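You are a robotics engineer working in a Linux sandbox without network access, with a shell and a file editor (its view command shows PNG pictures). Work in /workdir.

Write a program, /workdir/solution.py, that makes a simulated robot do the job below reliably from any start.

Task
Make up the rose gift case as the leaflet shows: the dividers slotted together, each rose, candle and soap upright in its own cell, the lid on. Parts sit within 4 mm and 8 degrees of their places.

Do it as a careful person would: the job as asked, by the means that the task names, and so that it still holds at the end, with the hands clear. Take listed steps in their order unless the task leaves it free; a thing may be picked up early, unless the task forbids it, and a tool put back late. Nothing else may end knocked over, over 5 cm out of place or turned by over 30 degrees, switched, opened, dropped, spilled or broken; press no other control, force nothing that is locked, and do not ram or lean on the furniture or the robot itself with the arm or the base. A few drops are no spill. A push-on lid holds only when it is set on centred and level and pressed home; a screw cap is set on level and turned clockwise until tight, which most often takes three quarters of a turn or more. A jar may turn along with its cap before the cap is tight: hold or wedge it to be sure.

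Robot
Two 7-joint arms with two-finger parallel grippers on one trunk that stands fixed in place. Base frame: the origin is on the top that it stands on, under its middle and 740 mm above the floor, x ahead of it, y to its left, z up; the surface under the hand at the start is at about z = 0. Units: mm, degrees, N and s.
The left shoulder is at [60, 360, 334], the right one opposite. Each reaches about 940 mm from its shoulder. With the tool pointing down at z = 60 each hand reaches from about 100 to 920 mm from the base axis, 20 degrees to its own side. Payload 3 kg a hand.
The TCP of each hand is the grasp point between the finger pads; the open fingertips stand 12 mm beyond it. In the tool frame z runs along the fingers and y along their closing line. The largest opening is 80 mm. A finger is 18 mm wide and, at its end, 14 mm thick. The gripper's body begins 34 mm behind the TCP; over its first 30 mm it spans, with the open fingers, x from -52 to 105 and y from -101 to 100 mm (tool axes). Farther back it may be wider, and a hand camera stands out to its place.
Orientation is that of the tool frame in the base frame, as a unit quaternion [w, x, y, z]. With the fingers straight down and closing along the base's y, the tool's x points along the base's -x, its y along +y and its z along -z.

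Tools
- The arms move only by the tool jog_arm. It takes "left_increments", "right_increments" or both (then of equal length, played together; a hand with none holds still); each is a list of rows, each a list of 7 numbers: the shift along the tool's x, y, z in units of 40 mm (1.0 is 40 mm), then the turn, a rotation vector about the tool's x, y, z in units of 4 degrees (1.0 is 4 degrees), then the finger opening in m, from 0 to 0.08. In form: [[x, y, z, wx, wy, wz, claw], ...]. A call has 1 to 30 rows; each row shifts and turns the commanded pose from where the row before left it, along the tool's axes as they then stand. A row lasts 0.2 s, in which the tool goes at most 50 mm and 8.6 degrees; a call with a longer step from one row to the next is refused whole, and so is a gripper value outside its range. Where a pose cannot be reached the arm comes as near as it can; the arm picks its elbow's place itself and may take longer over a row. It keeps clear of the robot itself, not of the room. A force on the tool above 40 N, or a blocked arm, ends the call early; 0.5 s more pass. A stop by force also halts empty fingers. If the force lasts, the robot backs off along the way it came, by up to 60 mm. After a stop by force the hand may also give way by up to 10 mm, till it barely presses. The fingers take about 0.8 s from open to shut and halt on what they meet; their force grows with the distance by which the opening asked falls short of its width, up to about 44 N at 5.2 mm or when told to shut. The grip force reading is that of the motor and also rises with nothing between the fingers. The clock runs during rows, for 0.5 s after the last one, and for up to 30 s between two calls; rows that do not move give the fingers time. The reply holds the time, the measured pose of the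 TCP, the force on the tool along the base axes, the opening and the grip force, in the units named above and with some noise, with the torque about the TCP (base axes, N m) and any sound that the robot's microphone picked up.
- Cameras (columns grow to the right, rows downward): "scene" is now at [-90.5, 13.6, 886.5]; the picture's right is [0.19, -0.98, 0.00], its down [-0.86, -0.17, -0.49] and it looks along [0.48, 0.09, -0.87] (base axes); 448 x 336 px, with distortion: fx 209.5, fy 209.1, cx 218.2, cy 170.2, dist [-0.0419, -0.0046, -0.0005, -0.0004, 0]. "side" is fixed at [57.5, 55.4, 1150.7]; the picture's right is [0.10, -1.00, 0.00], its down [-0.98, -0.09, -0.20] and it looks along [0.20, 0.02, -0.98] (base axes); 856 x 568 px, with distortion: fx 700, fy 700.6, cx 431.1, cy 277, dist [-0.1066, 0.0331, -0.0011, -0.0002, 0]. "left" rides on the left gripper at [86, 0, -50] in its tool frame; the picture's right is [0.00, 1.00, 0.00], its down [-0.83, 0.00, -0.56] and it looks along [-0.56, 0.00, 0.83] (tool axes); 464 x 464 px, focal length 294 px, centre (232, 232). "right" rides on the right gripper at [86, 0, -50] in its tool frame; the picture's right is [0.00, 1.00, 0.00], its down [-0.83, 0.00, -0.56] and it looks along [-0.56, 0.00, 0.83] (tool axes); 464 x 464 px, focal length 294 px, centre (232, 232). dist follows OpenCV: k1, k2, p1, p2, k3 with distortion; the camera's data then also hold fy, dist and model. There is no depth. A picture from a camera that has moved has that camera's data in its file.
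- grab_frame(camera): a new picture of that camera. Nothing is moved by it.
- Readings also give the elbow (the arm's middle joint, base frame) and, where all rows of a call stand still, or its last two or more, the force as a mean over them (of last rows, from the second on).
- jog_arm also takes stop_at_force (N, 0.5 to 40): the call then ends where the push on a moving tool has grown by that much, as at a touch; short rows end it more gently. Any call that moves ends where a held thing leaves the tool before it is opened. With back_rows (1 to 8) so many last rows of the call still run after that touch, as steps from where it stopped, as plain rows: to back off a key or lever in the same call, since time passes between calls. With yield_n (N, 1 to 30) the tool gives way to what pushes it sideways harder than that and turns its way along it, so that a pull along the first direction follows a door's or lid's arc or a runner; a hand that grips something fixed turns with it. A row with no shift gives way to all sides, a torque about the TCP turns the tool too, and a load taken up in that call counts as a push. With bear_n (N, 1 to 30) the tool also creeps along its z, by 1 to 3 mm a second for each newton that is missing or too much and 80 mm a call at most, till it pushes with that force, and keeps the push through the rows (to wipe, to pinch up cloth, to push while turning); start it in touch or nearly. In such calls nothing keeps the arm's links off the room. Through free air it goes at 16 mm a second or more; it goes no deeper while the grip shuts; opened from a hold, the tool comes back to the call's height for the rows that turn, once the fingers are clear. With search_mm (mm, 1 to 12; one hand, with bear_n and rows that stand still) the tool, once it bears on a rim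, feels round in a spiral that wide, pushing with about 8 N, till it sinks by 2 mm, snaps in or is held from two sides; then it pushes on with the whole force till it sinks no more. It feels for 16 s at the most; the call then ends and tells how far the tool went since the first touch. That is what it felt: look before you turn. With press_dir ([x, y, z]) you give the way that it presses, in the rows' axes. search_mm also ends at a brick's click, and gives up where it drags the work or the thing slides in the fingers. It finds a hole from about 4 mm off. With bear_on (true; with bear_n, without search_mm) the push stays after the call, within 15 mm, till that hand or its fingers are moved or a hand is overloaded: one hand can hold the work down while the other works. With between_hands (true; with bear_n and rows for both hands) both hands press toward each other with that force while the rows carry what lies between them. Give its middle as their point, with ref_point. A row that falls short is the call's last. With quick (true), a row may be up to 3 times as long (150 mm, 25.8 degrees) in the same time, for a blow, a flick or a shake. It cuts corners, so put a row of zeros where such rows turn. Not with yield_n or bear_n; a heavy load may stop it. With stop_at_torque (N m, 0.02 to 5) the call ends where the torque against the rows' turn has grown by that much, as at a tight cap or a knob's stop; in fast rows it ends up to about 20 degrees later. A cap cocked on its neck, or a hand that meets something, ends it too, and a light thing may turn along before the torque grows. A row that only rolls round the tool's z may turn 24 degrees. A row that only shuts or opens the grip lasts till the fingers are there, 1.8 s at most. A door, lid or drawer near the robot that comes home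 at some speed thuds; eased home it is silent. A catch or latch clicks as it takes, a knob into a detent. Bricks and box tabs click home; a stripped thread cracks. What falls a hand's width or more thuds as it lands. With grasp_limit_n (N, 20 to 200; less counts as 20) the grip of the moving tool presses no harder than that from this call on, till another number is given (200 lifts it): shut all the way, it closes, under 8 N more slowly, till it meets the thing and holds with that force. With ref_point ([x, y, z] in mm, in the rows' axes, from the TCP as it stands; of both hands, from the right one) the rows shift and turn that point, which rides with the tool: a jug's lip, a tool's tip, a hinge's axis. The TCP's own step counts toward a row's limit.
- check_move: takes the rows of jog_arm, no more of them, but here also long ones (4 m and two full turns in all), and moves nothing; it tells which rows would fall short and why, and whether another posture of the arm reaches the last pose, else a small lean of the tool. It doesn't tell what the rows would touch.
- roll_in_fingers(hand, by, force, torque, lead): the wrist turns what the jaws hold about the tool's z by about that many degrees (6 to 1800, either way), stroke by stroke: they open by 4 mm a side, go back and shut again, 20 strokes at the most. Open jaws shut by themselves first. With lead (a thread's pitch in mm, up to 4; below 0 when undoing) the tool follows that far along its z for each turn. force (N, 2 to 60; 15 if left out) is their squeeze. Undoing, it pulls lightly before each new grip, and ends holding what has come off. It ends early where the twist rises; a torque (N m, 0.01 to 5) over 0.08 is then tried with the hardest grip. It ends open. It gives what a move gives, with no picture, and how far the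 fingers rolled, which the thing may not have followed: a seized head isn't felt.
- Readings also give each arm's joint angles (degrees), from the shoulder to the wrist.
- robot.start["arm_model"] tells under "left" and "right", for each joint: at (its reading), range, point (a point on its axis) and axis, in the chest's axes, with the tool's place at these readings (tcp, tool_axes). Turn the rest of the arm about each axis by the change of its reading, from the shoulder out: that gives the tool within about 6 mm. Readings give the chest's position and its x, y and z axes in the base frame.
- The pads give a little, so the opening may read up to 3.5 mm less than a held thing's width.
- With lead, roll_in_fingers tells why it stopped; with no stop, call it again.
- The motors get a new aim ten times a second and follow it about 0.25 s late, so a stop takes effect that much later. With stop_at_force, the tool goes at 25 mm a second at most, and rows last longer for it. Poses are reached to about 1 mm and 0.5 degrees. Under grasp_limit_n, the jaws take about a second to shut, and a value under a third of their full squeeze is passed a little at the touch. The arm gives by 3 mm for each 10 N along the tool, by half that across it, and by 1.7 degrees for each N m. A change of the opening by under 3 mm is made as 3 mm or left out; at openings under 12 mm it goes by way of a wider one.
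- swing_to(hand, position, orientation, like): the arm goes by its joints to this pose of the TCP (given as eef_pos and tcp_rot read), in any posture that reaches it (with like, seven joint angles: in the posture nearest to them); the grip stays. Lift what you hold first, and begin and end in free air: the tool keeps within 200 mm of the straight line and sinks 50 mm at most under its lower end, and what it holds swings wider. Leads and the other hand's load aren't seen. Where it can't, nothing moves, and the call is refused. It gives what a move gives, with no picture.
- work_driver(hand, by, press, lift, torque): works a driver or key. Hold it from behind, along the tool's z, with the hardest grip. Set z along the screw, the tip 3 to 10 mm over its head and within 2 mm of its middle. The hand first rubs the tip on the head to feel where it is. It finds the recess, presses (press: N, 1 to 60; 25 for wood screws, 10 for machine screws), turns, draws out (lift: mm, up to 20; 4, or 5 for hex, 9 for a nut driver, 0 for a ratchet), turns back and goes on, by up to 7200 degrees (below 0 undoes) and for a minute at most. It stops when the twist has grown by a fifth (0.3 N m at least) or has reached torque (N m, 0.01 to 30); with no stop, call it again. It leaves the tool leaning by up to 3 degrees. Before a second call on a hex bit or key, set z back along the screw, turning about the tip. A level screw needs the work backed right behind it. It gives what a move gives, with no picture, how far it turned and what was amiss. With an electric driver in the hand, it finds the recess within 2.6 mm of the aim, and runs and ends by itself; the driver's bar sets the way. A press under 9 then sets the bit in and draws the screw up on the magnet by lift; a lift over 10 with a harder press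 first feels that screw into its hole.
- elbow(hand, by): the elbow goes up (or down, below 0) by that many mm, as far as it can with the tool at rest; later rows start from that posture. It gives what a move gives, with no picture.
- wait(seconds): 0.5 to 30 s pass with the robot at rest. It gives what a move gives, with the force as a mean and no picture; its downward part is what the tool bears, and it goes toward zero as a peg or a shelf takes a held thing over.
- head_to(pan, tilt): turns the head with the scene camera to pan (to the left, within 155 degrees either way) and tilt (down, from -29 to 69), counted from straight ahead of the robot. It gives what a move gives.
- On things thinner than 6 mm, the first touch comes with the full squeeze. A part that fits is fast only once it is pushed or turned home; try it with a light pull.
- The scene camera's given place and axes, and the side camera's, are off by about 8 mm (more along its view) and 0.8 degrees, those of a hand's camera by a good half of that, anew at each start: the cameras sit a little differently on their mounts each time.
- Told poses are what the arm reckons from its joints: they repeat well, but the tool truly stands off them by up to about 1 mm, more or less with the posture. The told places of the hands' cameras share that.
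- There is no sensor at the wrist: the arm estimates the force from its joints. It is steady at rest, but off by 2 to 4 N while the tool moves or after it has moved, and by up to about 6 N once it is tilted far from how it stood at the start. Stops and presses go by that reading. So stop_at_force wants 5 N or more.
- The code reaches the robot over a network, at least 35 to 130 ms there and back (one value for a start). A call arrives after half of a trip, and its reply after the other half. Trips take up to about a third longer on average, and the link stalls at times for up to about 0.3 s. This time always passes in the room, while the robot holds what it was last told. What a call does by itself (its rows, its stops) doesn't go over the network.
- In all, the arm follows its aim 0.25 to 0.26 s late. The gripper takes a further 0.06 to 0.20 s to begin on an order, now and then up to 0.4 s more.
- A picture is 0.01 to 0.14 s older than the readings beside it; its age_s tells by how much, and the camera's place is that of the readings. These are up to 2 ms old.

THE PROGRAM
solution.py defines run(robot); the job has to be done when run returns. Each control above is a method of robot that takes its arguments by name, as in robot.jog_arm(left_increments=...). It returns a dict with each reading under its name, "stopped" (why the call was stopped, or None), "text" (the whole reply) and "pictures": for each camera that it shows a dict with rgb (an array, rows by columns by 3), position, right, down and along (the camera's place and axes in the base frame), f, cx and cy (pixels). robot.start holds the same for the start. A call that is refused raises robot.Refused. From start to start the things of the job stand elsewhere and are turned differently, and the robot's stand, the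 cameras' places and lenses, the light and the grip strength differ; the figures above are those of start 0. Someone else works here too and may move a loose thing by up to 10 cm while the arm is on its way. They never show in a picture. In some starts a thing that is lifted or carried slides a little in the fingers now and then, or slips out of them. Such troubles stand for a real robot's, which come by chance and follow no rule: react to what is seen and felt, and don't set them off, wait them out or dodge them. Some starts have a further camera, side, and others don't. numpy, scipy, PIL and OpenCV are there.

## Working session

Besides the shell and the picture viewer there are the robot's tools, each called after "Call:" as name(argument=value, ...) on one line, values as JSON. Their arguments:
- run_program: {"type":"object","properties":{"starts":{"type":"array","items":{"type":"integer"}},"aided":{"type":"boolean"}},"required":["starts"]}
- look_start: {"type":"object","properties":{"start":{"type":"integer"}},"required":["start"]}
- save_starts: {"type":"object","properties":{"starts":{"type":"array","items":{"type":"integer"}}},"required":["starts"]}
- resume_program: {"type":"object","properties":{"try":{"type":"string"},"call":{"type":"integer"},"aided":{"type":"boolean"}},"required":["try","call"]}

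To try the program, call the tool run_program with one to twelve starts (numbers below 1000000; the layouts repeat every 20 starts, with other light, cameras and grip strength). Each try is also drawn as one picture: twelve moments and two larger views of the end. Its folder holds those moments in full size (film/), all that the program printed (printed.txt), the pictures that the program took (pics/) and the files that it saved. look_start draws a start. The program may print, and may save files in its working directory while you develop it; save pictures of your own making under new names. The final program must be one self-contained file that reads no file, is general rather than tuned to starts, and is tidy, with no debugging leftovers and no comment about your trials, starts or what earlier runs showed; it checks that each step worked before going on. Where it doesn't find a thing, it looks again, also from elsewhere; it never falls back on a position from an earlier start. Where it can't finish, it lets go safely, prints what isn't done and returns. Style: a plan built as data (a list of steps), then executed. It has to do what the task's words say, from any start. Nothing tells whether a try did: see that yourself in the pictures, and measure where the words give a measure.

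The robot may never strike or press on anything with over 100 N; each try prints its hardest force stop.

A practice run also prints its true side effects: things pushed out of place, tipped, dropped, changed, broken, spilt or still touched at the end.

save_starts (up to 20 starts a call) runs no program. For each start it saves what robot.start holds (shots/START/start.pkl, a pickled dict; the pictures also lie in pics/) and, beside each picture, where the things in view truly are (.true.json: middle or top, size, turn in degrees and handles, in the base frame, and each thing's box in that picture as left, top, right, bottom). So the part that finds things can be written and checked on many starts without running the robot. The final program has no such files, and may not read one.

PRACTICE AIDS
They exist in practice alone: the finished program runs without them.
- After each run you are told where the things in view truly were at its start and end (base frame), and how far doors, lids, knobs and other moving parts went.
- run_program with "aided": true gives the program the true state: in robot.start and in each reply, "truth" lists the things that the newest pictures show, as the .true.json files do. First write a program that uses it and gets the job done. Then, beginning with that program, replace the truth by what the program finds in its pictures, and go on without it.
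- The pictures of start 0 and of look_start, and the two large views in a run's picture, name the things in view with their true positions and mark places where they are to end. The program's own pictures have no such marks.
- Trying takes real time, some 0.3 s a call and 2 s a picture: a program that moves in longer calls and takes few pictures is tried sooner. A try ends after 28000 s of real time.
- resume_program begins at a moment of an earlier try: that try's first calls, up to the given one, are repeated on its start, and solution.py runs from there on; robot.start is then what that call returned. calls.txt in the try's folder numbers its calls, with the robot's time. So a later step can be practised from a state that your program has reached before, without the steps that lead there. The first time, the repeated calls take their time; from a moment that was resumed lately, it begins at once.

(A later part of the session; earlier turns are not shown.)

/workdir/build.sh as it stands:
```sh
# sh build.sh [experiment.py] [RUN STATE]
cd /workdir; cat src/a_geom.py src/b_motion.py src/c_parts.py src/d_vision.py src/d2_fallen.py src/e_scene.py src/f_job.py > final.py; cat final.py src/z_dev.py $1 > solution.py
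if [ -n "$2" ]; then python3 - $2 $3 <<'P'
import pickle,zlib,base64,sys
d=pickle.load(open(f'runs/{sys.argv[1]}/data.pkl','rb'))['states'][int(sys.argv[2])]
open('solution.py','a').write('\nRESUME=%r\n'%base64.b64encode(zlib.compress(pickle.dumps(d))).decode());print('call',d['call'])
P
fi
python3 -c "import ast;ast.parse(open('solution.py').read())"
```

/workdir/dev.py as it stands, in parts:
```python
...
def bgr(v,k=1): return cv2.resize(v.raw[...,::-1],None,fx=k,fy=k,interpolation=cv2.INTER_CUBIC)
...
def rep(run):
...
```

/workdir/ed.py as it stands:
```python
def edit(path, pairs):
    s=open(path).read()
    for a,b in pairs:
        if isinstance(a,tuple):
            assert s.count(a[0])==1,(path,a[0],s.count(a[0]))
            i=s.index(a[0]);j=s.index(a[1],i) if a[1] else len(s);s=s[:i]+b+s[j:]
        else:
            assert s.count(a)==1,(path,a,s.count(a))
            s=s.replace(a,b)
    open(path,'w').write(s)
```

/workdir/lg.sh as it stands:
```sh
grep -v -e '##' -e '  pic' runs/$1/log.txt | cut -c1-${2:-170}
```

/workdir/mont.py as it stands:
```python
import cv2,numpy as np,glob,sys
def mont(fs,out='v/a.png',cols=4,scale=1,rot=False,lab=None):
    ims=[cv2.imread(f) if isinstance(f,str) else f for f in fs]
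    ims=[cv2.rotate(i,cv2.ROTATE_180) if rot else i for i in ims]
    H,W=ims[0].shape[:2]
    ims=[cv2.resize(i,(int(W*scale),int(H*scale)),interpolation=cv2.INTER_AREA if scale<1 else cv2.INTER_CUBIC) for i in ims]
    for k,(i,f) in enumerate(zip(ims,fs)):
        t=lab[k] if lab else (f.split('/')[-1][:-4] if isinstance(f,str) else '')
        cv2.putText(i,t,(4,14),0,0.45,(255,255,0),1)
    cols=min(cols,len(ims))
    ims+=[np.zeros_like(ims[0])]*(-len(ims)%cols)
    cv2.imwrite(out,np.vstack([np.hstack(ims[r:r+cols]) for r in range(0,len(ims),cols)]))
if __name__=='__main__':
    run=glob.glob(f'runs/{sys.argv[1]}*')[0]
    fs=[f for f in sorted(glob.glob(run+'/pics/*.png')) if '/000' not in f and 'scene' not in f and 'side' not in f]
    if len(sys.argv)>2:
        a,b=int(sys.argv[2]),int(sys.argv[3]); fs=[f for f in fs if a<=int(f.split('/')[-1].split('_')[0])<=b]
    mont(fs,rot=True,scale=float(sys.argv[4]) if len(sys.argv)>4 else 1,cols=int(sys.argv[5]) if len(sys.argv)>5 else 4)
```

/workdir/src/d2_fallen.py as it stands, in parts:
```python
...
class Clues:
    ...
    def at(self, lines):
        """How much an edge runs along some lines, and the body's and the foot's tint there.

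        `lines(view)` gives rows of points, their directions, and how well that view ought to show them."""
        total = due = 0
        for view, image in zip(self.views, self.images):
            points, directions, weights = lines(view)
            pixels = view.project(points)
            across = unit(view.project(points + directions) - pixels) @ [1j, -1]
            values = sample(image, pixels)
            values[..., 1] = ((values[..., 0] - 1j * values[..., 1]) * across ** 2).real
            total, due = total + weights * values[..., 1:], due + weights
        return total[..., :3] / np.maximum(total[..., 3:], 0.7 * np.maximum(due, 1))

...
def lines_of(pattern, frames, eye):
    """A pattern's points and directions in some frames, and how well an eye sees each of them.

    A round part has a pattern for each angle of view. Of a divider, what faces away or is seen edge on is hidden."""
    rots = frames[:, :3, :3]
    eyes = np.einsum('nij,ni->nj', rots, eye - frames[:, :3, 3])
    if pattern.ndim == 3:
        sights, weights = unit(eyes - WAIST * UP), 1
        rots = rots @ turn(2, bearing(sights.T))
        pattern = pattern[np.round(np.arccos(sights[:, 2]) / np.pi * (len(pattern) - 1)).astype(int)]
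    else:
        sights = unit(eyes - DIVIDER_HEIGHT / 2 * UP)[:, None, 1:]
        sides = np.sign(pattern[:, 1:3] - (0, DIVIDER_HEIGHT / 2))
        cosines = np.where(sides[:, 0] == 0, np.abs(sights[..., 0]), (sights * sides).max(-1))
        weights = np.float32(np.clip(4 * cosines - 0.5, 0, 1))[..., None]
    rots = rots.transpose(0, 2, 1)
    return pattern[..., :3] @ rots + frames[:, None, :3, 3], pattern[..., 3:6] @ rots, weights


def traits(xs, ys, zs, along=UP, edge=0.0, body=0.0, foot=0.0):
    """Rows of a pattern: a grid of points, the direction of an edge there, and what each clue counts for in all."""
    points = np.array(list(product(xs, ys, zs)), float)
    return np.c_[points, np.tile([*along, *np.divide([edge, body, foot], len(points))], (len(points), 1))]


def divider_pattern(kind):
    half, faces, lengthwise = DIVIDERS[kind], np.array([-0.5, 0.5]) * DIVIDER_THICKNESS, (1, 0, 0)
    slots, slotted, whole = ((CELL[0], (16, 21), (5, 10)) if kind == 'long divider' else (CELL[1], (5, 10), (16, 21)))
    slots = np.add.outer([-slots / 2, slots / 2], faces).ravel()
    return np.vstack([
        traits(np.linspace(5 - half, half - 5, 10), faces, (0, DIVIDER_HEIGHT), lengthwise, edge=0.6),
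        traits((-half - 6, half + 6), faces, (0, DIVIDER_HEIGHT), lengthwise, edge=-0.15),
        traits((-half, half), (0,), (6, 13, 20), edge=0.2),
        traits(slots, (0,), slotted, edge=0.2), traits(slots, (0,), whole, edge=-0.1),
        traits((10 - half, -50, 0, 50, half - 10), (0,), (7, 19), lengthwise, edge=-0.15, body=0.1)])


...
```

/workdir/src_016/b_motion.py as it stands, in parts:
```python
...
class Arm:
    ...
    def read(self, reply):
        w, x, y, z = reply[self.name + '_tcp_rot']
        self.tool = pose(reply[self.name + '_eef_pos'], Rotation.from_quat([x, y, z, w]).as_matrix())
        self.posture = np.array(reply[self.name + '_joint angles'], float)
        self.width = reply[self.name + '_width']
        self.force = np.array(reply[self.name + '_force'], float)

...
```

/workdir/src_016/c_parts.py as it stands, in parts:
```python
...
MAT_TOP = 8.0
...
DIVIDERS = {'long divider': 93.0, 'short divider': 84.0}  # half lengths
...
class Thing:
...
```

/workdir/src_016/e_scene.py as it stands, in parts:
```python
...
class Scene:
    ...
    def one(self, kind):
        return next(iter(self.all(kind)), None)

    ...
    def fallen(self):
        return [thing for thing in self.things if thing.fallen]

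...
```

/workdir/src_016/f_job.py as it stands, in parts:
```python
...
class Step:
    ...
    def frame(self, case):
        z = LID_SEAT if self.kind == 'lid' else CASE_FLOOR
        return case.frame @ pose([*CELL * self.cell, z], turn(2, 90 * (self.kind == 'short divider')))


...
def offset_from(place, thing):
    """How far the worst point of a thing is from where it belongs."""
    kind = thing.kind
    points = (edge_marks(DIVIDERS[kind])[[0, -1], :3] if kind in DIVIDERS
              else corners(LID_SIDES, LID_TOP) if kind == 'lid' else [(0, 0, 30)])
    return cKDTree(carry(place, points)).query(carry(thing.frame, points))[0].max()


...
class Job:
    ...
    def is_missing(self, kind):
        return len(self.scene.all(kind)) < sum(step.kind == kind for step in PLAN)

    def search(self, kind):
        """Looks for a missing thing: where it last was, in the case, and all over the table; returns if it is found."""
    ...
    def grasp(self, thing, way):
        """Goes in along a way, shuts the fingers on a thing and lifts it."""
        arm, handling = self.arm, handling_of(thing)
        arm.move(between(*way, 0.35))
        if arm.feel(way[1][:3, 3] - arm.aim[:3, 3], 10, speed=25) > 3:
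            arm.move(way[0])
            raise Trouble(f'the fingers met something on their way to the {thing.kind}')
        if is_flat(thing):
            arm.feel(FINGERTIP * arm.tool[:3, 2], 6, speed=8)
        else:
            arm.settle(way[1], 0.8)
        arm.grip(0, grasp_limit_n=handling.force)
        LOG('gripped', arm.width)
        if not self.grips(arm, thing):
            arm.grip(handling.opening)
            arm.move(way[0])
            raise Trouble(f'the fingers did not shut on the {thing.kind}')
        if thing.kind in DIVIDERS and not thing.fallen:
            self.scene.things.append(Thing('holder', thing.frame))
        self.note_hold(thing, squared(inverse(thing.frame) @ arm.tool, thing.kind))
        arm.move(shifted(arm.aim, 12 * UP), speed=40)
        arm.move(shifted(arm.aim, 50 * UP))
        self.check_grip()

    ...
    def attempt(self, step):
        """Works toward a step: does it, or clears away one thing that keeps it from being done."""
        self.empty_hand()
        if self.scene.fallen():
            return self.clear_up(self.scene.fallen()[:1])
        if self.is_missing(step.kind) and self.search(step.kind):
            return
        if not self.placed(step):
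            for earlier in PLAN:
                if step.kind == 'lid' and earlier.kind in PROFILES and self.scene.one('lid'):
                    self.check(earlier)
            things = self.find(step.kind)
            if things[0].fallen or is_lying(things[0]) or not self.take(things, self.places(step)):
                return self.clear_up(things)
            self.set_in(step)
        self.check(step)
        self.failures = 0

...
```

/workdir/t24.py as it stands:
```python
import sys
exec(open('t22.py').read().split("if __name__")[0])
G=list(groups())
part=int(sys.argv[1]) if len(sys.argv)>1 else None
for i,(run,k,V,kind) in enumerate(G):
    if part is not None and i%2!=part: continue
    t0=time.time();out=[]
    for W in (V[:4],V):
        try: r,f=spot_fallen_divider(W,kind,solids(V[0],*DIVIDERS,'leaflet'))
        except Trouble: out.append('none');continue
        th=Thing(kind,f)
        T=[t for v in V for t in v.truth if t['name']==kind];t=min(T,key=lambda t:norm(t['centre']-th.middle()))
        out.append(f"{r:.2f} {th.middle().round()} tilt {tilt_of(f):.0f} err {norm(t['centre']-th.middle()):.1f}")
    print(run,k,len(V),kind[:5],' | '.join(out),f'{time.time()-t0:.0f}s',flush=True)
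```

```bash
cd /workdir && cat > e.py <<'E'
exec(open('ed.py').read())
edit('src/d2_fallen.py',[
("traits((10 - half, -50, 0, 50, half - 10), (0,), (7, 19), lengthwise, edge=-0.15, body=0.1)","traits((10 - half, -60, -45, -10, 10, 45, 60, half - 10), (0,), (13,), lengthwise, edge=-0.15, body=0.2)"),
("""        cosines = np.where(sides[:, 0] == 0, np.abs(sights[..., 0]), (sights * sides).max(-1))
        weights = np.float32(np.clip(4 * cosines - 0.5, 0, 1))[..., None]
""","""        weights = np.where(sides[:, 0] == 0, 3 * sights[..., 0] ** 2, 4 * (sights * sides).max(-1) - 0.5)
        weights = np.float32(weights.clip(0, 1))[..., None]
"""),
("0.7 * np.maximum(due, 1))","0.7 * np.maximum(due, 0.5))"),
])
E
python3 e.py; (python3 t24.py 0 > v/o0.txt &  python3 t24.py 1 > v/o1.txt; wait); sort -k1,1 -k2,2n v/o0.txt v/o1.txt; cat t18.py | head -40
```

```text
016_start3 19 6 long  0.70 [208. 217.  31.] tilt 1 err 0.8 | 0.74 [207. 216.  33.] tilt 7 err 3.4 21s
016_start3 36 6 long  1.01 [338. -41.  33.] tilt 87 err 1.2 | 0.99 [339. -41.  33.] tilt 87 err 1.1 19s
016_start3 53 6 short 0.78 [296. -24.  43.] tilt 1 err 1.1 | 0.83 [296. -24.  43.] tilt 1 err 1.0 18s
016_start3 69 6 short 0.75 [324. -89.  45.] tilt 3 err 0.8 | 0.64 [323. -89.  44.] tilt 3 err 0.6 19s
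016_start3 83 6 short 0.93 [ 330. -103.   34.] tilt 92 err 1.3 | 0.90 [ 330. -103.   34.] tilt 91 err 1.1 20s
016_start7 19 6 long  0.72 [387.  20.  16.] tilt 2 err 1.8 | 0.81 [387.  20.  17.] tilt 1 err 1.2 24s
016_start7 39 6 long  0.49 [287. 217.  54.] tilt 106 err 223.6 | 0.47 [284. 215.  58.] tilt 66 err 223.5 22s
016_start7 58 4 long  0.44 [ 485. -413.   19.] tilt 26 err 188.3 | 0.44 [ 485. -413.   19.] tilt 26 err 188.3 13s
016_start7 77 6 long  0.49 [ 408. -415.   15.] tilt 150 err 159.5 | 0.47 [ 413. -412.   16.] tilt 29 err 161.7 17s
016_start7 92 4 long  0.49 [ 729. -672.    6.] tilt 126 err 330.1 | 0.49 [ 729. -672.    6.] tilt 126 err 330.1 6s
016_start7 109 6 long  0.46 [ 382. -412.   15.] tilt 29 err 159.5 | 0.55 [ 278. -410.   14.] tilt 28 err 170.4 19s
016_start7 128 6 long  0.48 [ 278. -406.   14.] tilt 21 err 185.6 | 0.52 [ 277. -407.   13.] tilt 24 err 184.7 16s
exec(open('dev.py').read())
NAME={'candle':'votive candle','soap':'round soap','red rose':'rose bloom','white rose':'rose bloom'}
CASES={3:{38:'cw',45:'c',57:'s',64:'w',81:'rw',88:'w'},6:{43:'cw',50:'c',62:'csw',85:'rw',92:'rc'},12:{58:'cw',65:'cw',72:'c',84:'cw',91:'cw',98:'rc',112:'rwc'}}
for s in CASES:
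    A=rep(f'014_start{s}')
    for k,kinds in CASES[s].items():
        V=[A[k+i] for i in eval(sys.argv[1])];v=V[0];case=[t for t in v.things if t.kind=='case'][0].frame
        for w in V:
            f=refit_case(w,case,[]) 
            if f is not None: w.align(f,case)
        placed=[t for t in v.things if t.step and t.kind in PROFILES]
        places=carry(case,sheet_points((96,88),0,8))
        for kind in [x for x in PROFILES if x[0] in kinds]:
            t0=time.time();R=spot_fallen_round(V,kind,places,[t.points() for t in placed if set(BODY_TINTS[t.kind])==set(BODY_TINTS[kind])])
            out=[];last=[]
            for r,f in R:
                th=Thing(kind,f);T=[t for t in v.truth if t['name']==NAME[kind]]
                if any(norm(th.middle()-l.middle())<5 and l.frame[:3,2]@f[:3,2]>.9 for l in last) or len(last)>2: continue
                last.append(th)
                if not T: out.append(f'{r:.2f} none');continue
                t=min(T,key=lambda t:norm(t['centre']-th.middle()));e=th.middle()-t['centre']
                out.append(f'{r:.2f} '+(f"{e.round().astype(int)} {tilt_of(f):.0f}/{t.get('tilt',0)}" if norm(e[:2])<20 else f'FALSE {tilt_of(f):.0f}'))
            print(s,k,f'{kind:10}',round(time.time()-t0,1),' | '.join(out))
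```

```bash
cd /workdir && cat > e.py <<'E'
exec(open('ed.py').read())
edit('src/f_job.py',[
("        if thing.kind in DIVIDERS and not thing.fallen:\n            self.scene.things.append(Thing('holder'","        if thing.kind in DIVIDERS and not thing.fallen and thing.frame[2, 3] > MAT_TOP / 2:\n            self.scene.things.append(Thing('holder'"),
("""        if self.is_missing(step.kind) and self.search(step.kind):
            return
""","""        if self.is_missing(step.kind) and self.search(step.kind):
            for thing in self.scene.fallen():
                if thing.kind == step.kind in DIVIDERS and offset_from(step.frame(self.scene.one('case')), thing) < 7:
                    thing.step, thing.fallen = step, False  # it has dropped into its grooves
            return
"""),
])
E
python3 e.py; sh build.sh
```

```text
(no output)
```

Call:
run_program(starts=[8,10,11,12], aided=true)

```text
start 8: the program ran to its end; ended at 1642 s after 1245 calls; force stops 0; side effects: none; picture: runs/017_start8/film.png
truly, at the start (base frame, mm): gift case middle [370.0, -70.0, 16.0], turned 1.0 degrees; long divider middle [221.0, 192.0, 21.0], turned -77.0 degrees; short divider middle [210.0, -330.0, 21.0], turned -91.0 degrees; long divider middle [260.0, 201.0, 21.0], turned -77.0 degrees; short divider middle [250.0, -330.0, 21.0], turned -91.0 degrees; votive candle middle [315.0, -186.0, 24.0], turned -23.0 degrees; votive candle middle [310.0, -331.0, 28.0], turned -91.0 degrees; rose bloom middle [292.0, -448.0, 29.0], turned 31.0 degrees; rose bloom middle [399.0, -187.0, 22.0], turned 67.0 degrees; rose bloom middle [386.0, -313.0, 29.0], turned -177.0 degrees; rose bloom middle [381.0, -434.0, 29.0], turned -135.0 degrees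; round soap middle [456.0, -254.0, 27.0], turned -91.0 degrees; round soap middle [456.0, -332.0, 27.0], turned -91.0 degrees; rose bloom middle [484.0, -421.0, 29.0], turned 100.0 degrees; clear case lid middle [445.0, 310.0, 46.0], turned 101.0 degrees; gift case leaflet middle [637.0, -50.0, 133.0], turned -90.0 degrees
truly, at the end (base frame, mm): gift case middle [371.0, -70.0, 16.0], turned 1.0 degrees; long divider middle [370.0, -42.0, 18.0], turned -179.0 degrees; short divider middle [401.0, -69.0, 18.0], turned -89.0 degrees; long divider middle [371.0, -97.0, 18.0], turned -179.0 degrees; short divider middle [340.0, -71.0, 18.0], turned -89.0 degrees; votive candle middle [432.0, -68.0, 25.0], turned -115.0 degrees; votive candle middle [308.0, -71.0, 25.0], turned -153.0 degrees; rose bloom middle [433.0, -125.0, 26.0], turned -31.0 degrees; rose bloom middle [430.0, -15.0, 26.0], turned 128.0 degrees; rose bloom middle [310.0, -125.0, 26.0], turned 106.0 degrees; rose bloom middle [308.0, -17.0, 26.0], turned 86.0 degrees; round soap middle [370.0, -15.0, 24.0], turned -62.0 degrees; round soap middle [372.0, -126.0, 24.0], turned -62.0 degrees; rose bloom middle [369.0, -69.0, 26.0], turned -93.0 degrees; clear case lid middle [370.0, -71.0, 52.0], turned 1.0 degrees
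first look: the case is not to be seen
first look: the case is not to be seen
short divider at (0.5, 0): the short divider does not sit well in the fingers
short divider at (0.5, 0): neither hand can get at the short divider
short divider at (0.5, 0): neither hand can get at the short divider
white rose at (0, 0): the white rose is off its place
red rose at (1, -1): the red rose is off its place
red rose at (1, -1): the fingers met something on their way to the red rose
red rose at (-1, -1): the red rose is off its place
red rose at (-1, -1): the red rose is off its place
The gift case is made up.

start 10: the program ran to its end; ended at 933 s after 740 calls; force stops 0; side effects: none; picture: runs/017_start10/film.png
truly, at the start (base frame, mm): gift case middle [317.0, 53.0, 16.0], turned 90.0 degrees; long divider middle [233.0, 319.0, 21.0], turned -90.0 degrees; short divider middle [219.0, -229.0, 21.0], turned -89.0 degrees; long divider middle [273.0, 319.0, 21.0], turned -90.0 degrees; short divider middle [259.0, -229.0, 21.0], turned -89.0 degrees; votive candle middle [293.0, -71.0, 19.0], turned 179.0 degrees; votive candle middle [280.0, -362.0, 25.0], turned 10.0 degrees; rose bloom middle [313.0, -286.0, 29.0], turned 13.0 degrees; rose bloom middle [391.0, -149.0, 29.0], turned -89.0 degrees; rose bloom middle [392.0, -227.0, 29.0], turned -89.0 degrees; rose bloom middle [479.0, -315.0, 29.0], turned 87.0 degrees; round soap middle [464.0, -111.0, 27.0], turned 177.0 degrees; round soap middle [465.0, -206.0, 27.0], turned -125.0 degrees; rose bloom middle [309.0, -215.0, 29.0], turned 100.0 degrees; clear case lid middle [413.0, 318.0, 48.0], turned -90.0 degrees; gift case leaflet middle [640.0, 76.0, 133.0], turned -91.0 degrees
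truly, at the end (base frame, mm): gift case middle [317.0, 53.0, 16.0], turned 90.0 degrees; long divider middle [344.0, 52.0, 18.0], turned -90.0 degrees; short divider middle [317.0, 22.0, 18.0], turned 179.0 degrees; long divider middle [289.0, 53.0, 18.0], turned -90.0 degrees; short divider middle [317.0, 84.0, 18.0], turned 179.0 degrees; votive candle middle [316.0, -8.0, 25.0], turned 90.0 degrees; votive candle middle [316.0, 115.0, 25.0], turned 4.0 degrees; rose bloom middle [370.0, -8.0, 26.0], turned 40.0 degrees; rose bloom middle [261.0, -7.0, 26.0], turned -68.0 degrees; rose bloom middle [372.0, 114.0, 26.0], turned -63.0 degrees; rose bloom middle [262.0, 116.0, 26.0], turned 135.0 degrees; round soap middle [262.0, 54.0, 24.0], turned -151.0 degrees; round soap middle [371.0, 54.0, 24.0], turned -107.0 degrees; rose bloom middle [316.0, 53.0, 26.0], turned 111.0 degrees; clear case lid middle [317.0, 53.0, 52.0], turned -90.0 degrees
candle at (1, 0): the candle is off its place
red rose at (1, -1): the red rose is not where it was
The gift case is made up.

start 11: the program ran to its end; ended at 1388 s after 1035 calls; force stops 0; side effects: none; picture: runs/017_start11/film.png
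truly, at the start (base frame, mm): gift case middle [348.0, 11.0, 16.0], turned 114.0 degrees; long divider middle [199.0, 340.0, 21.0], turned -103.0 degrees; short divider middle [213.0, -287.0, 21.0], turned -89.0 degrees; long divider middle [239.0, 331.0, 21.0], turned -103.0 degrees; short divider middle [253.0, -287.0, 21.0], turned -89.0 degrees; votive candle middle [297.0, -185.0, 28.0], turned 128.0 degrees; votive candle middle [316.0, -303.0, 28.0], turned -14.0 degrees; rose bloom middle [325.0, -399.0, 29.0], turned 157.0 degrees; rose bloom middle [378.0, -180.0, 29.0], turned 89.0 degrees; rose bloom middle [409.0, -263.0, 29.0], turned 9.0 degrees; rose bloom middle [387.0, -363.0, 29.0], turned -89.0 degrees; round soap middle [458.0, -207.0, 27.0], turned -89.0 degrees; round soap middle [502.0, -282.0, 25.0], turned -108.0 degrees; rose bloom middle [460.0, -363.0, 29.0], turned -89.0 degrees; clear case lid middle [394.0, 379.0, 48.0], turned 91.0 degrees; gift case trimmings board middle [343.0, -286.0, 9.0], turned -89.0 degrees
truly, at the end (base frame, mm): gift case middle [346.0, 9.0, 16.0], turned 113.0 degrees; long divider middle [371.0, 20.0, 18.0], turned 113.0 degrees; short divider middle [358.0, -19.0, 18.0], turned 23.0 degrees; long divider middle [321.0, -2.0, 18.0], turned -67.0 degrees; short divider middle [334.0, 37.0, 18.0], turned -158.0 degrees; votive candle middle [323.0, 66.0, 25.0], turned 77.0 degrees; votive candle middle [369.0, -47.0, 25.0], turned -49.0 degrees; rose bloom middle [318.0, -67.0, 26.0], turned 146.0 degrees; rose bloom middle [419.0, -25.0, 26.0], turned 38.0 degrees; rose bloom middle [372.0, 87.0, 26.0], turned -41.0 degrees; rose bloom middle [272.0, 44.0, 26.0], turned -55.0 degrees; round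 soap middle [295.0, -12.0, 24.0], turned -19.0 degrees; round soap middle [396.0, 30.0, 24.0], turned 24.0 degrees; rose bloom middle [345.0, 9.0, 26.0], turned -51.0 degrees; clear case lid middle [346.0, 9.0, 52.0], turned -67.0 degrees
long divider at (0, -0.5): the long divider is off its place
short divider at (0.5, 0): the short divider is off its place
short divider at (0.5, 0): the short divider is off its place
short divider at (0.5, 0): the short divider does not go in
soap at (0, -1): the right arm stopped in row 4 (right hand): the held thing left the tool; the commanded pose is now the measured one
lid: the red rose is off its place
The gift case is made up.

start 12: the program ran to its end; ended at 1040 s after 758 calls; force stops 0; side effects: none; picture: runs/017_start12/film.png
truly, at the start (base frame, mm): gift case middle [356.0, -48.0, 16.0], turned -2.0 degrees; long divider middle [206.0, 247.0, 21.0], turned -77.0 degrees; short divider middle [230.0, -330.0, 21.0], turned -90.0 degrees; long divider middle [245.0, 256.0, 21.0], turned -77.0 degrees; short divider middle [270.0, -330.0, 21.0], turned -90.0 degrees; votive candle middle [330.0, -252.0, 28.0], turned -90.0 degrees; votive candle middle [330.0, -330.0, 28.0], turned -90.0 degrees; rose bloom middle [337.0, -394.0, 29.0], turned 93.0 degrees; rose bloom middle [403.0, -252.0, 29.0], turned -90.0 degrees; rose bloom middle [403.0, -330.0, 29.0], turned -90.0 degrees; rose bloom middle [403.0, -408.0, 29.0], turned -90.0 degrees; round soap middle [491.0, -212.0, 27.0], turned -160.0 degrees; round soap middle [499.0, -358.0, 27.0], turned -65.0 degrees; rose bloom middle [482.0, -432.0, 29.0], turned 93.0 degrees; clear case lid middle [373.0, 360.0, 48.0], turned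 102.0 degrees; gift case leaflet middle [638.0, -34.0, 133.0], turned -89.0 degrees
truly, at the end (base frame, mm): gift case middle [356.0, -48.0, 16.0], turned -2.0 degrees; long divider middle [355.0, -75.0, 18.0], turned -2.0 degrees; short divider middle [386.0, -49.0, 18.0], turned -92.0 degrees; long divider middle [357.0, -20.0, 18.0], turned 178.0 degrees; short divider middle [326.0, -46.0, 18.0], turned -92.0 degrees; votive candle middle [295.0, -45.0, 25.0], turned -19.0 degrees; votive candle middle [416.0, -50.0, 25.0], turned -59.0 degrees; rose bloom middle [414.0, -104.0, 26.0], turned -175.0 degrees; rose bloom middle [292.0, -99.0, 26.0], turned -74.0 degrees; rose bloom middle [298.0, 10.0, 26.0], turned -74.0 degrees; rose bloom middle [419.0, 4.0, 26.0], turned 163.0 degrees; round soap middle [353.0, -103.0, 24.0], turned -136.0 degrees; round soap middle [357.0, 7.0, 24.0], turned 6.0 degrees; rose bloom middle [355.0, -48.0, 26.0], turned 148.0 degrees; clear case lid middle [356.0, -47.0, 52.0], turned -2.0 degrees
short divider at (0.5, 0): the fingers met something on their way to the short divider
short divider at (-0.5, 0): the short divider does not sit well in the fingers
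red rose at (-1, -1): the red rose is off its place
The gift case is made up.
```

```bash
cd /workdir; sh lg.sh 017_start8 200 | grep -v -e '^case' -e state | head -150
```

```text
TROUBLE the case is not to be seen
TROUBLE the case is not to be seen
lid [442.9 307.2   5.5] 1.44 527 887
[-790.  720.] [('case', 370.0, -70.0, 0.0, 0), ('leaflet', 538.0, -48.0, 0.0, 0), ('lid', 443.0, 307.0, 6.0, 1), ('long divider', 262.0, 204.0, 21.0, 0), ('long divider', 224.0, 195.0, 21.0, 0), ('sho
===== long divider at (0, 0.5)
lid [443.1 308.1   6.7] 2.37 346 435
found [('lid', 443.0, 308.0, 7.0, 2), ('long divider', 259.0, 202.0, 21.0, 0), ('long divider', 220.0, 193.0, 21.0, 0)]
choose 192 [('r', 131), ('r', 128), ('r', 124), ('l', 71), ('l', 70), ('l', 62)]
hold right long divider [258.7 201.6  21. ] [-18.   0.  24.] 180.0 180.0 [ 37.2  31.8  32.  119.4 -28.1  36.3 -14.5]
divider [-0.  -0.3 -0.1] 64 64 -1.3
gripped 2.3
divider [-0.  -0.4 -0. ] 21 34 1.1
lowered [-0.8  0.8  1.6] [-0.1  0.1 -0.3]
sunk [-1.8  0.6 -0.8] [-0.  -0.3 -0.1] [1. 1.] [86 86]
offset 2.43
===== long divider at (0, -0.5)
found [('long divider', 220.0, 193.0, 21.0, 0)]
choose 102 [('r', 137), ('r', 138), ('r', 132), ('l', 54), ('l', 53), ('l', 46)]
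hold right long divider [220.  192.6  21. ] [-18.   0.  24.] 180.0 180.0 [ 45.5  27.4  26.4 124.3 -22.2  32.8 -14.6]
divider [ 0.   0.1 -0.1] 65 65 -0.9
gripped 2.3
divider [-0.  -1.6 -1.2] 13 32 0.7
lowered [ 0.2 -1.9  2.6] [ 0.2 -0.2  8.7]
sunk [ 0.   0.1 -0.3] [-0.  -0.1 -0. ] [1. 1.] [86 86]
offset 0.55
===== short divider at (0.5, 0)
found [('short divider', 210.0, -329.0, 21.0, 0), ('short divider', 250.0, -331.0, 21.0, 0), ('red rose', 292.0, -449.0, 28.0, 0), ('red rose', 382.0, -435.0, 28.0, 0), ('red rose', 398.0, -191.0, 24.
choose 165 [('r', 27), ('r', 27), ('r', 17), ('l', 76), ('l', 71), ('l', 72)]
hold left short divider [ 250.  -330.5   21. ] [66.  -0.  23.7] 168.0 -0.0 [ 66.9  32.9   5.7 114.5   2.2  21.4 -21.1]
divider [ 0.   1.8 -0.3] 63 63 0.1
gripped 2.3
divider [0. 0. 0.] 0 0 None
divider [0. 0. 0.] 0 20 None
divider [0. 0. 0.] 0 4 None
divider [0. 0. 0.] 0 9 None
TROUBLE the short divider does not sit well in the fingers
===== short divider at (0.5, 0)
put down at [469.2 572.1  23.5] 168.06
left 4.2
found [('short divider', 208.0, -328.0, 21.0, 0), ('red rose', 290.0, -449.0, 28.0, 0), ('red rose', 379.0, -435.0, 28.0, 0), ('red rose', 386.0, -314.0, 28.0, 0), ('soap', 455.0, -257.0, 28.0, 0), ('
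choose 87 []
choose 87 []
choose 96 [('r', 43), ('r', 44), ('r', 44)]
choose 6 []
choose 96 []
TROUBLE neither hand can get at the short divider
===== short divider at (0.5, 0)
found [('short divider', 210.0, -329.0, 21.0, 0), ('red rose', 292.0, -449.0, 28.0, 0), ('red rose', 381.0, -435.0, 28.0, 0), ('red rose', 398.0, -191.0, 25.0, 59), ('red rose', 393.0, -314.0, 26.0, 4
choose 86 []
choose 86 []
choose 96 [('r', 39), ('r', 42), ('r', 36)]
choose 15 []
choose 96 []
TROUBLE neither hand can get at the short divider
===== short divider at (0.5, 0)
found [('short divider', 515.0, 525.0, 13.0, 0)]
choose 55 [('l', 125), ('l', 87), ('l', 84)]
hold left short divider [515.4 524.6  13. ] [45. -0. 24.] 180.0 -0.0 [-25.2  15.    0.2 143.5  -0.2  21.5 -71.1]
divider [-0.   1.5  0.1] 81 81 None
gripped 2.3
divider [-0.   1.3  0.1] 3 3 -0.7
lowered [1.1 1.8 0.1] [ 0.5 -0.7  0.9]
sunk [ 0.   0.1 -0.6] [-0.  -0.  -0.1] [1. 1.] [77 77]
offset 0.74
===== short divider at (-0.5, 0)
found [('short divider', 209.0, -328.0, 21.0, 0), ('red rose', 290.0, -449.0, 28.0, 0), ('red rose', 381.0, -436.0, 25.0, 12), ('candle', 309.0, -331.0, 28.0, 0), ('candle', 316.0, -189.0, 24.0, 99)]
choose 87 []
choose 87 [('l', -3), ('l', -6), ('l', -8)]
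hold left short divider [ 208.6 -327.5   21. ] [75.   0.  25.9] 146.0 180.0 [  51.8   33.8   20.2  131.9  -10.4  -15.5 -194.5]
divider [-0.  -1.1 -0.1] 65 65 -1.7
gripped 2.3
put down at [390.1 551.3  25.9] 146.05
left 0.5
===== short divider at (-0.5, 0)
found [('short divider', 464.0, 551.0, 13.0, 0)]
choose 93 [('l', 124), ('l', 124), ('l', 124)]
hold left short divider [463.5 550.7  13. ] [12. -0. 24.] 180.0 -0.0 [-28.4  11.5   2.1 149.5  -1.3  19.  -26.7]
divider [-0.   1.2  0.2] 81 81 -1.7
gripped 2.3
divider [ 0.   1.6 -0.2] 19 19 0.5
lowered [ 0.9  0.1 -0.6] [-0.2  0.6  0.1]
sunk [ 0.   0.3 -0.4] [-0.  -0.2 -0.1] [1. 1.] [77 77]
offset 0.84
===== candle at (1, 0)
found [('red rose', 289.0, -448.0, 28.0, 0), ('red rose', 379.0, -434.0, 28.0, 0), ('red rose', 386.0, -314.0, 28.0, 0), ('red rose', 399.0, -191.0, 25.0, 50), ('candle', 310.0, -330.0, 28.0, 0), ('ca
choose 72 [('r', 21), ('r', 20), ('r', 19), ('l', 109), ('l', 109), ('l', 108)]
hold left candle [ 310.  -330.2   28. ] [ 0.  0. 39.] 180.0 105.0 [ 57.   50.   17.6  78.8 -16.6  53.8   3.5]
round (array([-1.5, -0. ,  1. ]), np.float64(1.0199859470872736), np.float32(0.81506276))
gripped 37.2
lowered [ 1.6  0.6 -0.2] [-0.3  0.1 -0.3]
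in cell candle [ 1.6 -0.4] 0.9 1.0
offset 1.65
===== candle at (-1, 0)
found [('red rose', 384.0, -314.0, 28.0, 0), ('red rose', 398.0, -190.0, 23.0, 64), ('soap', 453.0, -333.0, 28.0, 0), ('soap', 456.0, -256.0, 28.0, 0), ('candle', 314.0, -188.0, 27.0, 64)]
closely [ 313.5 -188.5   23.8] 71.54 [-0.1  0.9  0.3]
choose 39 [('r', -2), ('r', 26), ('r', 6), ('l', 67), ('l', 47), ('l', 76)]
hold left candle [ 313.5 -188.5   23.8] [ 0.8 -9.4 31.2] 125.0 94.96 [ 50.1  26.   13.7 129.7   3.2   9.7 -26.5]
round (array([ 0.5,  0.4, -0.9]), np.float64(0.9169994542270263), np.float32(0.94192815))
gripped 37.0
put down at [333.1 118.1  39.1] 124.9
left -1.0
===== candle at (-1, 0)
found [('candle', 338.0, 128.0, 33.0, 15)]
closely [337.2 124.9  28. ] 0.0 [0. 0. 1.]
choose 72 [('r', 101), ('r', 101), ('r', 101), ('l', 97), ('l', 97), ('l', 97)]
hold right candle [337.2 124.9  28. ] [ 0.  0. 39.] 180.0 -120.0 [ 62.2  22.2  -1.9 125.6   1.4  32.2  -0.7]
round (array([ 0.1, -0. ,  1.4]), np.float64(0.5180079536543118), np.float32(0.673445))
gripped 36.8
lowered [-0.2  0.1  1.3] [0.2 0.7 0.2]
in cell candle [-0.4 -0.8] 0.91 1.0
offset 0.89
===== soap at (0, 1)
found [('red rose', 381.0, -433.0, 28.0, 0), ('red rose', 385.0, -313.0, 28.0, 0), ('red rose', 400.0, -190.0, 26.0, 47), ('soap', 455.0, -332.0, 28.0, 0), ('soap', 456.0, -254.0, 28.0, 0), ('white ro
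choose 142 [('r', 105), ('r', 105), ('r', 105), ('l', 99), ('l', 98), ('l', 99)]
hold right soap [ 455.4 -331.6   28. ] [ 0.  0. 39.] 180.0 -165.0 [  4.3   2.8  -0.2 156.9   0.   20.3 -10.9]
round (array([-0.1, -0.3,  2.8]), np.float64(0.7646658738051997), np.float32(0.97813153))
gripped 39.5
lowered [0.9 0.5 1. ] [-0.5 -0.2  0.2]
in cell soap [0.8 0.8] 0.68 1.0
offset 1.13
===== soap at (0, -1)
found [('red rose', 386.0, -313.0, 28.0, 0), ('red rose', 400.0, -190.0, 24.0, 56), ('soap', 456.0, -254.0, 28.0, 0), ('white rose', 484.0, -420.0, 28.0, 0)]
choose 70 [('r', 111), ('r', 111), ('r', 111), ('l', 100), ('l', 100), ('l', 100)]
hold right soap [ 456.1 -253.9   28. ] [ 0.  0. 39.] 180.0 -165.0 [ 16.8   4.5  -1.7 154.4   0.4  21.1  -0.3]
round (array([-0.2, -0.1,  2.2]), np.float64(0.7089841576191134), np.float32(0.98779213))
gripped 39.5
lowered [0.2 0.3 1.4] [-0.2 -0.8  0. ]
in cell soap [-0.4  0.8] 0.72 1.0
offset 0.89
===== white rose at (0, 0)
found [('red rose', 291.0, -447.0, 28.0, 0), ('red rose', 379.0, -434.0, 28.0, 0), ('red rose', 385.0, -312.0, 28.0, 0), ('white rose', 483.0, -419.0, 27.0, 12)]
closely [ 484.3 -421.1   28. ] 0.0 [0. 0. 1.]
choose 72 [('r', 115), ('r', 115), ('r', 114)]
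hold right white rose [ 484.3 -421.1   28. ] [ 0.  0. 39.] 180.0 105.0 [ -3.3   6.7  -4.6 151.    1.4  22.3  65.8]
round (array([0. , 0.2, 0.5]), np.float64(1.2279199251178285), np.float32(0.96422035))
gripped 39.5
lowered [ 0.1 -0.2  1. ] [-0.1 -0.6  0. ]
in cell white rose [0.8 3.2] 0.31 1.0
offset 3.3
TROUBLE the white rose is off its place
===== white rose at (0, 0)
choose 14 [('r', 20), ('r', 20), ('r', 17), ('l', 62), ('l', 62), ('l', 52)]
hold left white rose [369.7 -72.9  25.5] [ 0.  0. 39.] 180.0 -91.28 [ 55.1  19.3  -0.6 131.1   0.4  29.6 -35.9]
gripped 39.3
put down at [ 314.6 -250.5   46.7] 179.84
left 1.0
===== white rose at (0, 0)
found [('red rose', 289.0, -447.0, 28.0, 0), ('red rose', 385.0, -313.0, 28.0, 0), ('red rose', 398.0, -190.0, 24.0, 59), ('white rose', 316.0, -250.0, 28.0, 0)]
choose 72 [('r', 16), ('r', 16), ('r', 16), ('l', 117), ('l', 117), ('l', 116)]
hold left white rose [ 315.5 -249.7   28. ] [ 0.  0. 39.] 180.0 45.0 [ 57.2  36.6  11.  101.4  -9.6  43.  -61.8]
```

View /workdir/runs/017_start8/film.png

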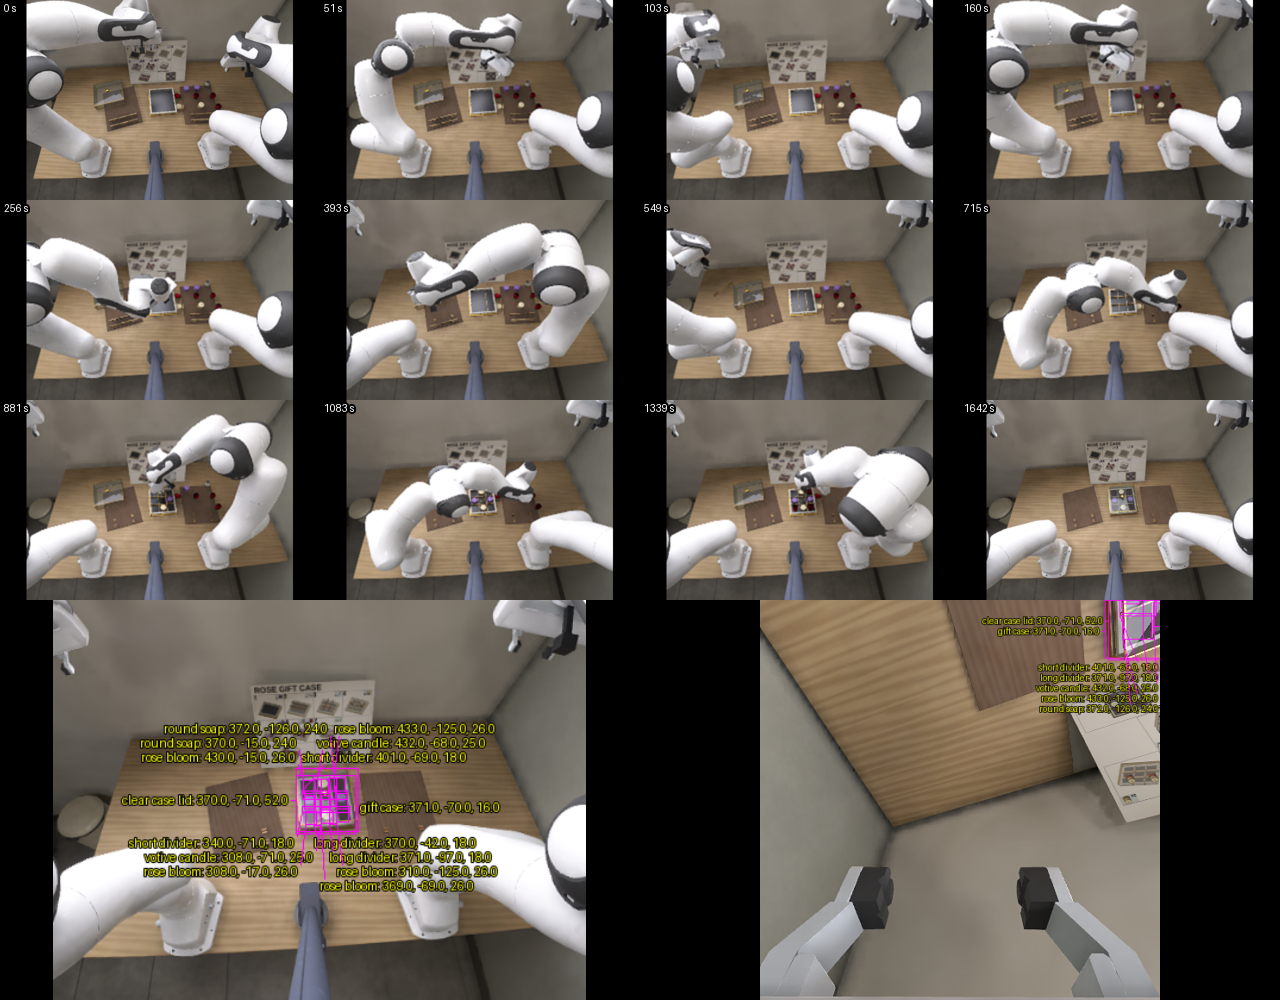

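```bash
cd /workdir && grep -n -e pic -e TROUBLE runs/017_start8/log.txt | head -90 | awk '{printf "%s %s %s; ", $2,$3,$4}'; cat > t26.py <<'E'
exec(open('dev.py').read())
A=rep('017_start8')
mont([bgr(A[k]) for k in range(0,12)],cols=4)
E
python3 t26.py
```

```text
pic 0 <genexpr>/prepare/survey; pic 1 <genexpr>/prepare/survey; pic 2 <genexpr>/prepare/survey; pic 3 <genexpr>/prepare/calibrate; pic 4 <genexpr>/prepare/calibrate; pic 5 <genexpr>/prepare/calibrate; pic 6 <genexpr>/prepare/calibrate; pic 7 <genexpr>/prepare/calibrate; pic 8 prepare/calibrate/survey; pic 9 prepare/calibrate/survey; pic 10 prepare/calibrate/survey; pic 11 <genexpr>/prepare/calibrate; pic 12 <genexpr>/prepare/calibrate; pic 13 <genexpr>/prepare/calibrate; pic 14 <genexpr>/prepare/calibrate; pic 15 <genexpr>/prepare/calibrate; pic 16 prepare/calibrate/survey; pic 17 prepare/calibrate/survey; pic 18 prepare/calibrate/survey; pic 19 <genexpr>/prepare/calibrate; pic 20 <genexpr>/prepare/calibrate; pic 21 <genexpr>/prepare/calibrate; pic 22 <genexpr>/prepare/calibrate; pic 23 <genexpr>/prepare/calibrate; pic 24 prepare/calibrate/survey; pic 25 prepare/calibrate/survey; pic 26 prepare/calibrate/survey; the case is; pic 27 <genexpr>/prepare/survey; pic 28 <genexpr>/prepare/survey; pic 29 <genexpr>/prepare/survey; pic 30 <genexpr>/prepare/calibrate; pic 31 <genexpr>/prepare/calibrate; pic 32 <genexpr>/prepare/calibrate; pic 33 <genexpr>/prepare/calibrate; pic 34 <genexpr>/prepare/calibrate; pic 35 prepare/calibrate/survey; pic 36 prepare/calibrate/survey; pic 37 prepare/calibrate/survey; pic 38 <genexpr>/prepare/calibrate; pic 39 <genexpr>/prepare/calibrate; pic 40 <genexpr>/prepare/calibrate; pic 41 <genexpr>/prepare/calibrate; pic 42 <genexpr>/prepare/calibrate; pic 43 prepare/calibrate/survey; pic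 44 prepare/calibrate/survey; pic 45 prepare/calibrate/survey; pic 46 <genexpr>/prepare/calibrate; pic 47 <genexpr>/prepare/calibrate; pic 48 <genexpr>/prepare/calibrate; pic 49 <genexpr>/prepare/calibrate; pic 50 <genexpr>/prepare/calibrate; pic 51 prepare/calibrate/survey; pic 52 prepare/calibrate/survey; pic 53 prepare/calibrate/survey; the case is; pic 54 <genexpr>/prepare/survey; pic 55 <genexpr>/prepare/survey; pic 56 <genexpr>/prepare/survey; pic 57 <genexpr>/prepare/calibrate; pic 58 <genexpr>/prepare/calibrate; pic 59 <genexpr>/prepare/calibrate; pic 60 <genexpr>/prepare/calibrate; pic 61 <genexpr>/prepare/calibrate; pic 62 prepare/calibrate/survey; pic 63 prepare/calibrate/survey; pic 64 prepare/calibrate/survey; pic 65 <genexpr>/prepare/calibrate; pic 66 <genexpr>/prepare/calibrate; pic 67 <genexpr>/prepare/calibrate; pic 68 <genexpr>/prepare/calibrate; pic 69 <genexpr>/prepare/calibrate; pic 70 <genexpr>/prepare/survey; pic 71 <genexpr>/prepare/survey; pic 72 <genexpr>/prepare/survey; pic 73 <genexpr>/prepare/calibrate; pic 74 <genexpr>/prepare/calibrate; pic 75 <genexpr>/prepare/calibrate; pic 76 <genexpr>/prepare/calibrate; pic 77 <genexpr>/prepare/calibrate; pic 78 attempt/find/look_around/pair_over; pic 79 attempt/find/look_around/pair_over; pic 80 attempt/take; pic 81 attempt/set_in/hover_over/measure_hold; pic 82 attempt/check/inspect/pair_over; pic 83 attempt/check/inspect/pair_over; pic 84 attempt/find/look_around/pair_over; pic 85 attempt/find/look_around/pair_over; pic 86 attempt/take; pic 87 attempt/set_in/hover_over/measure_hold; 
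```

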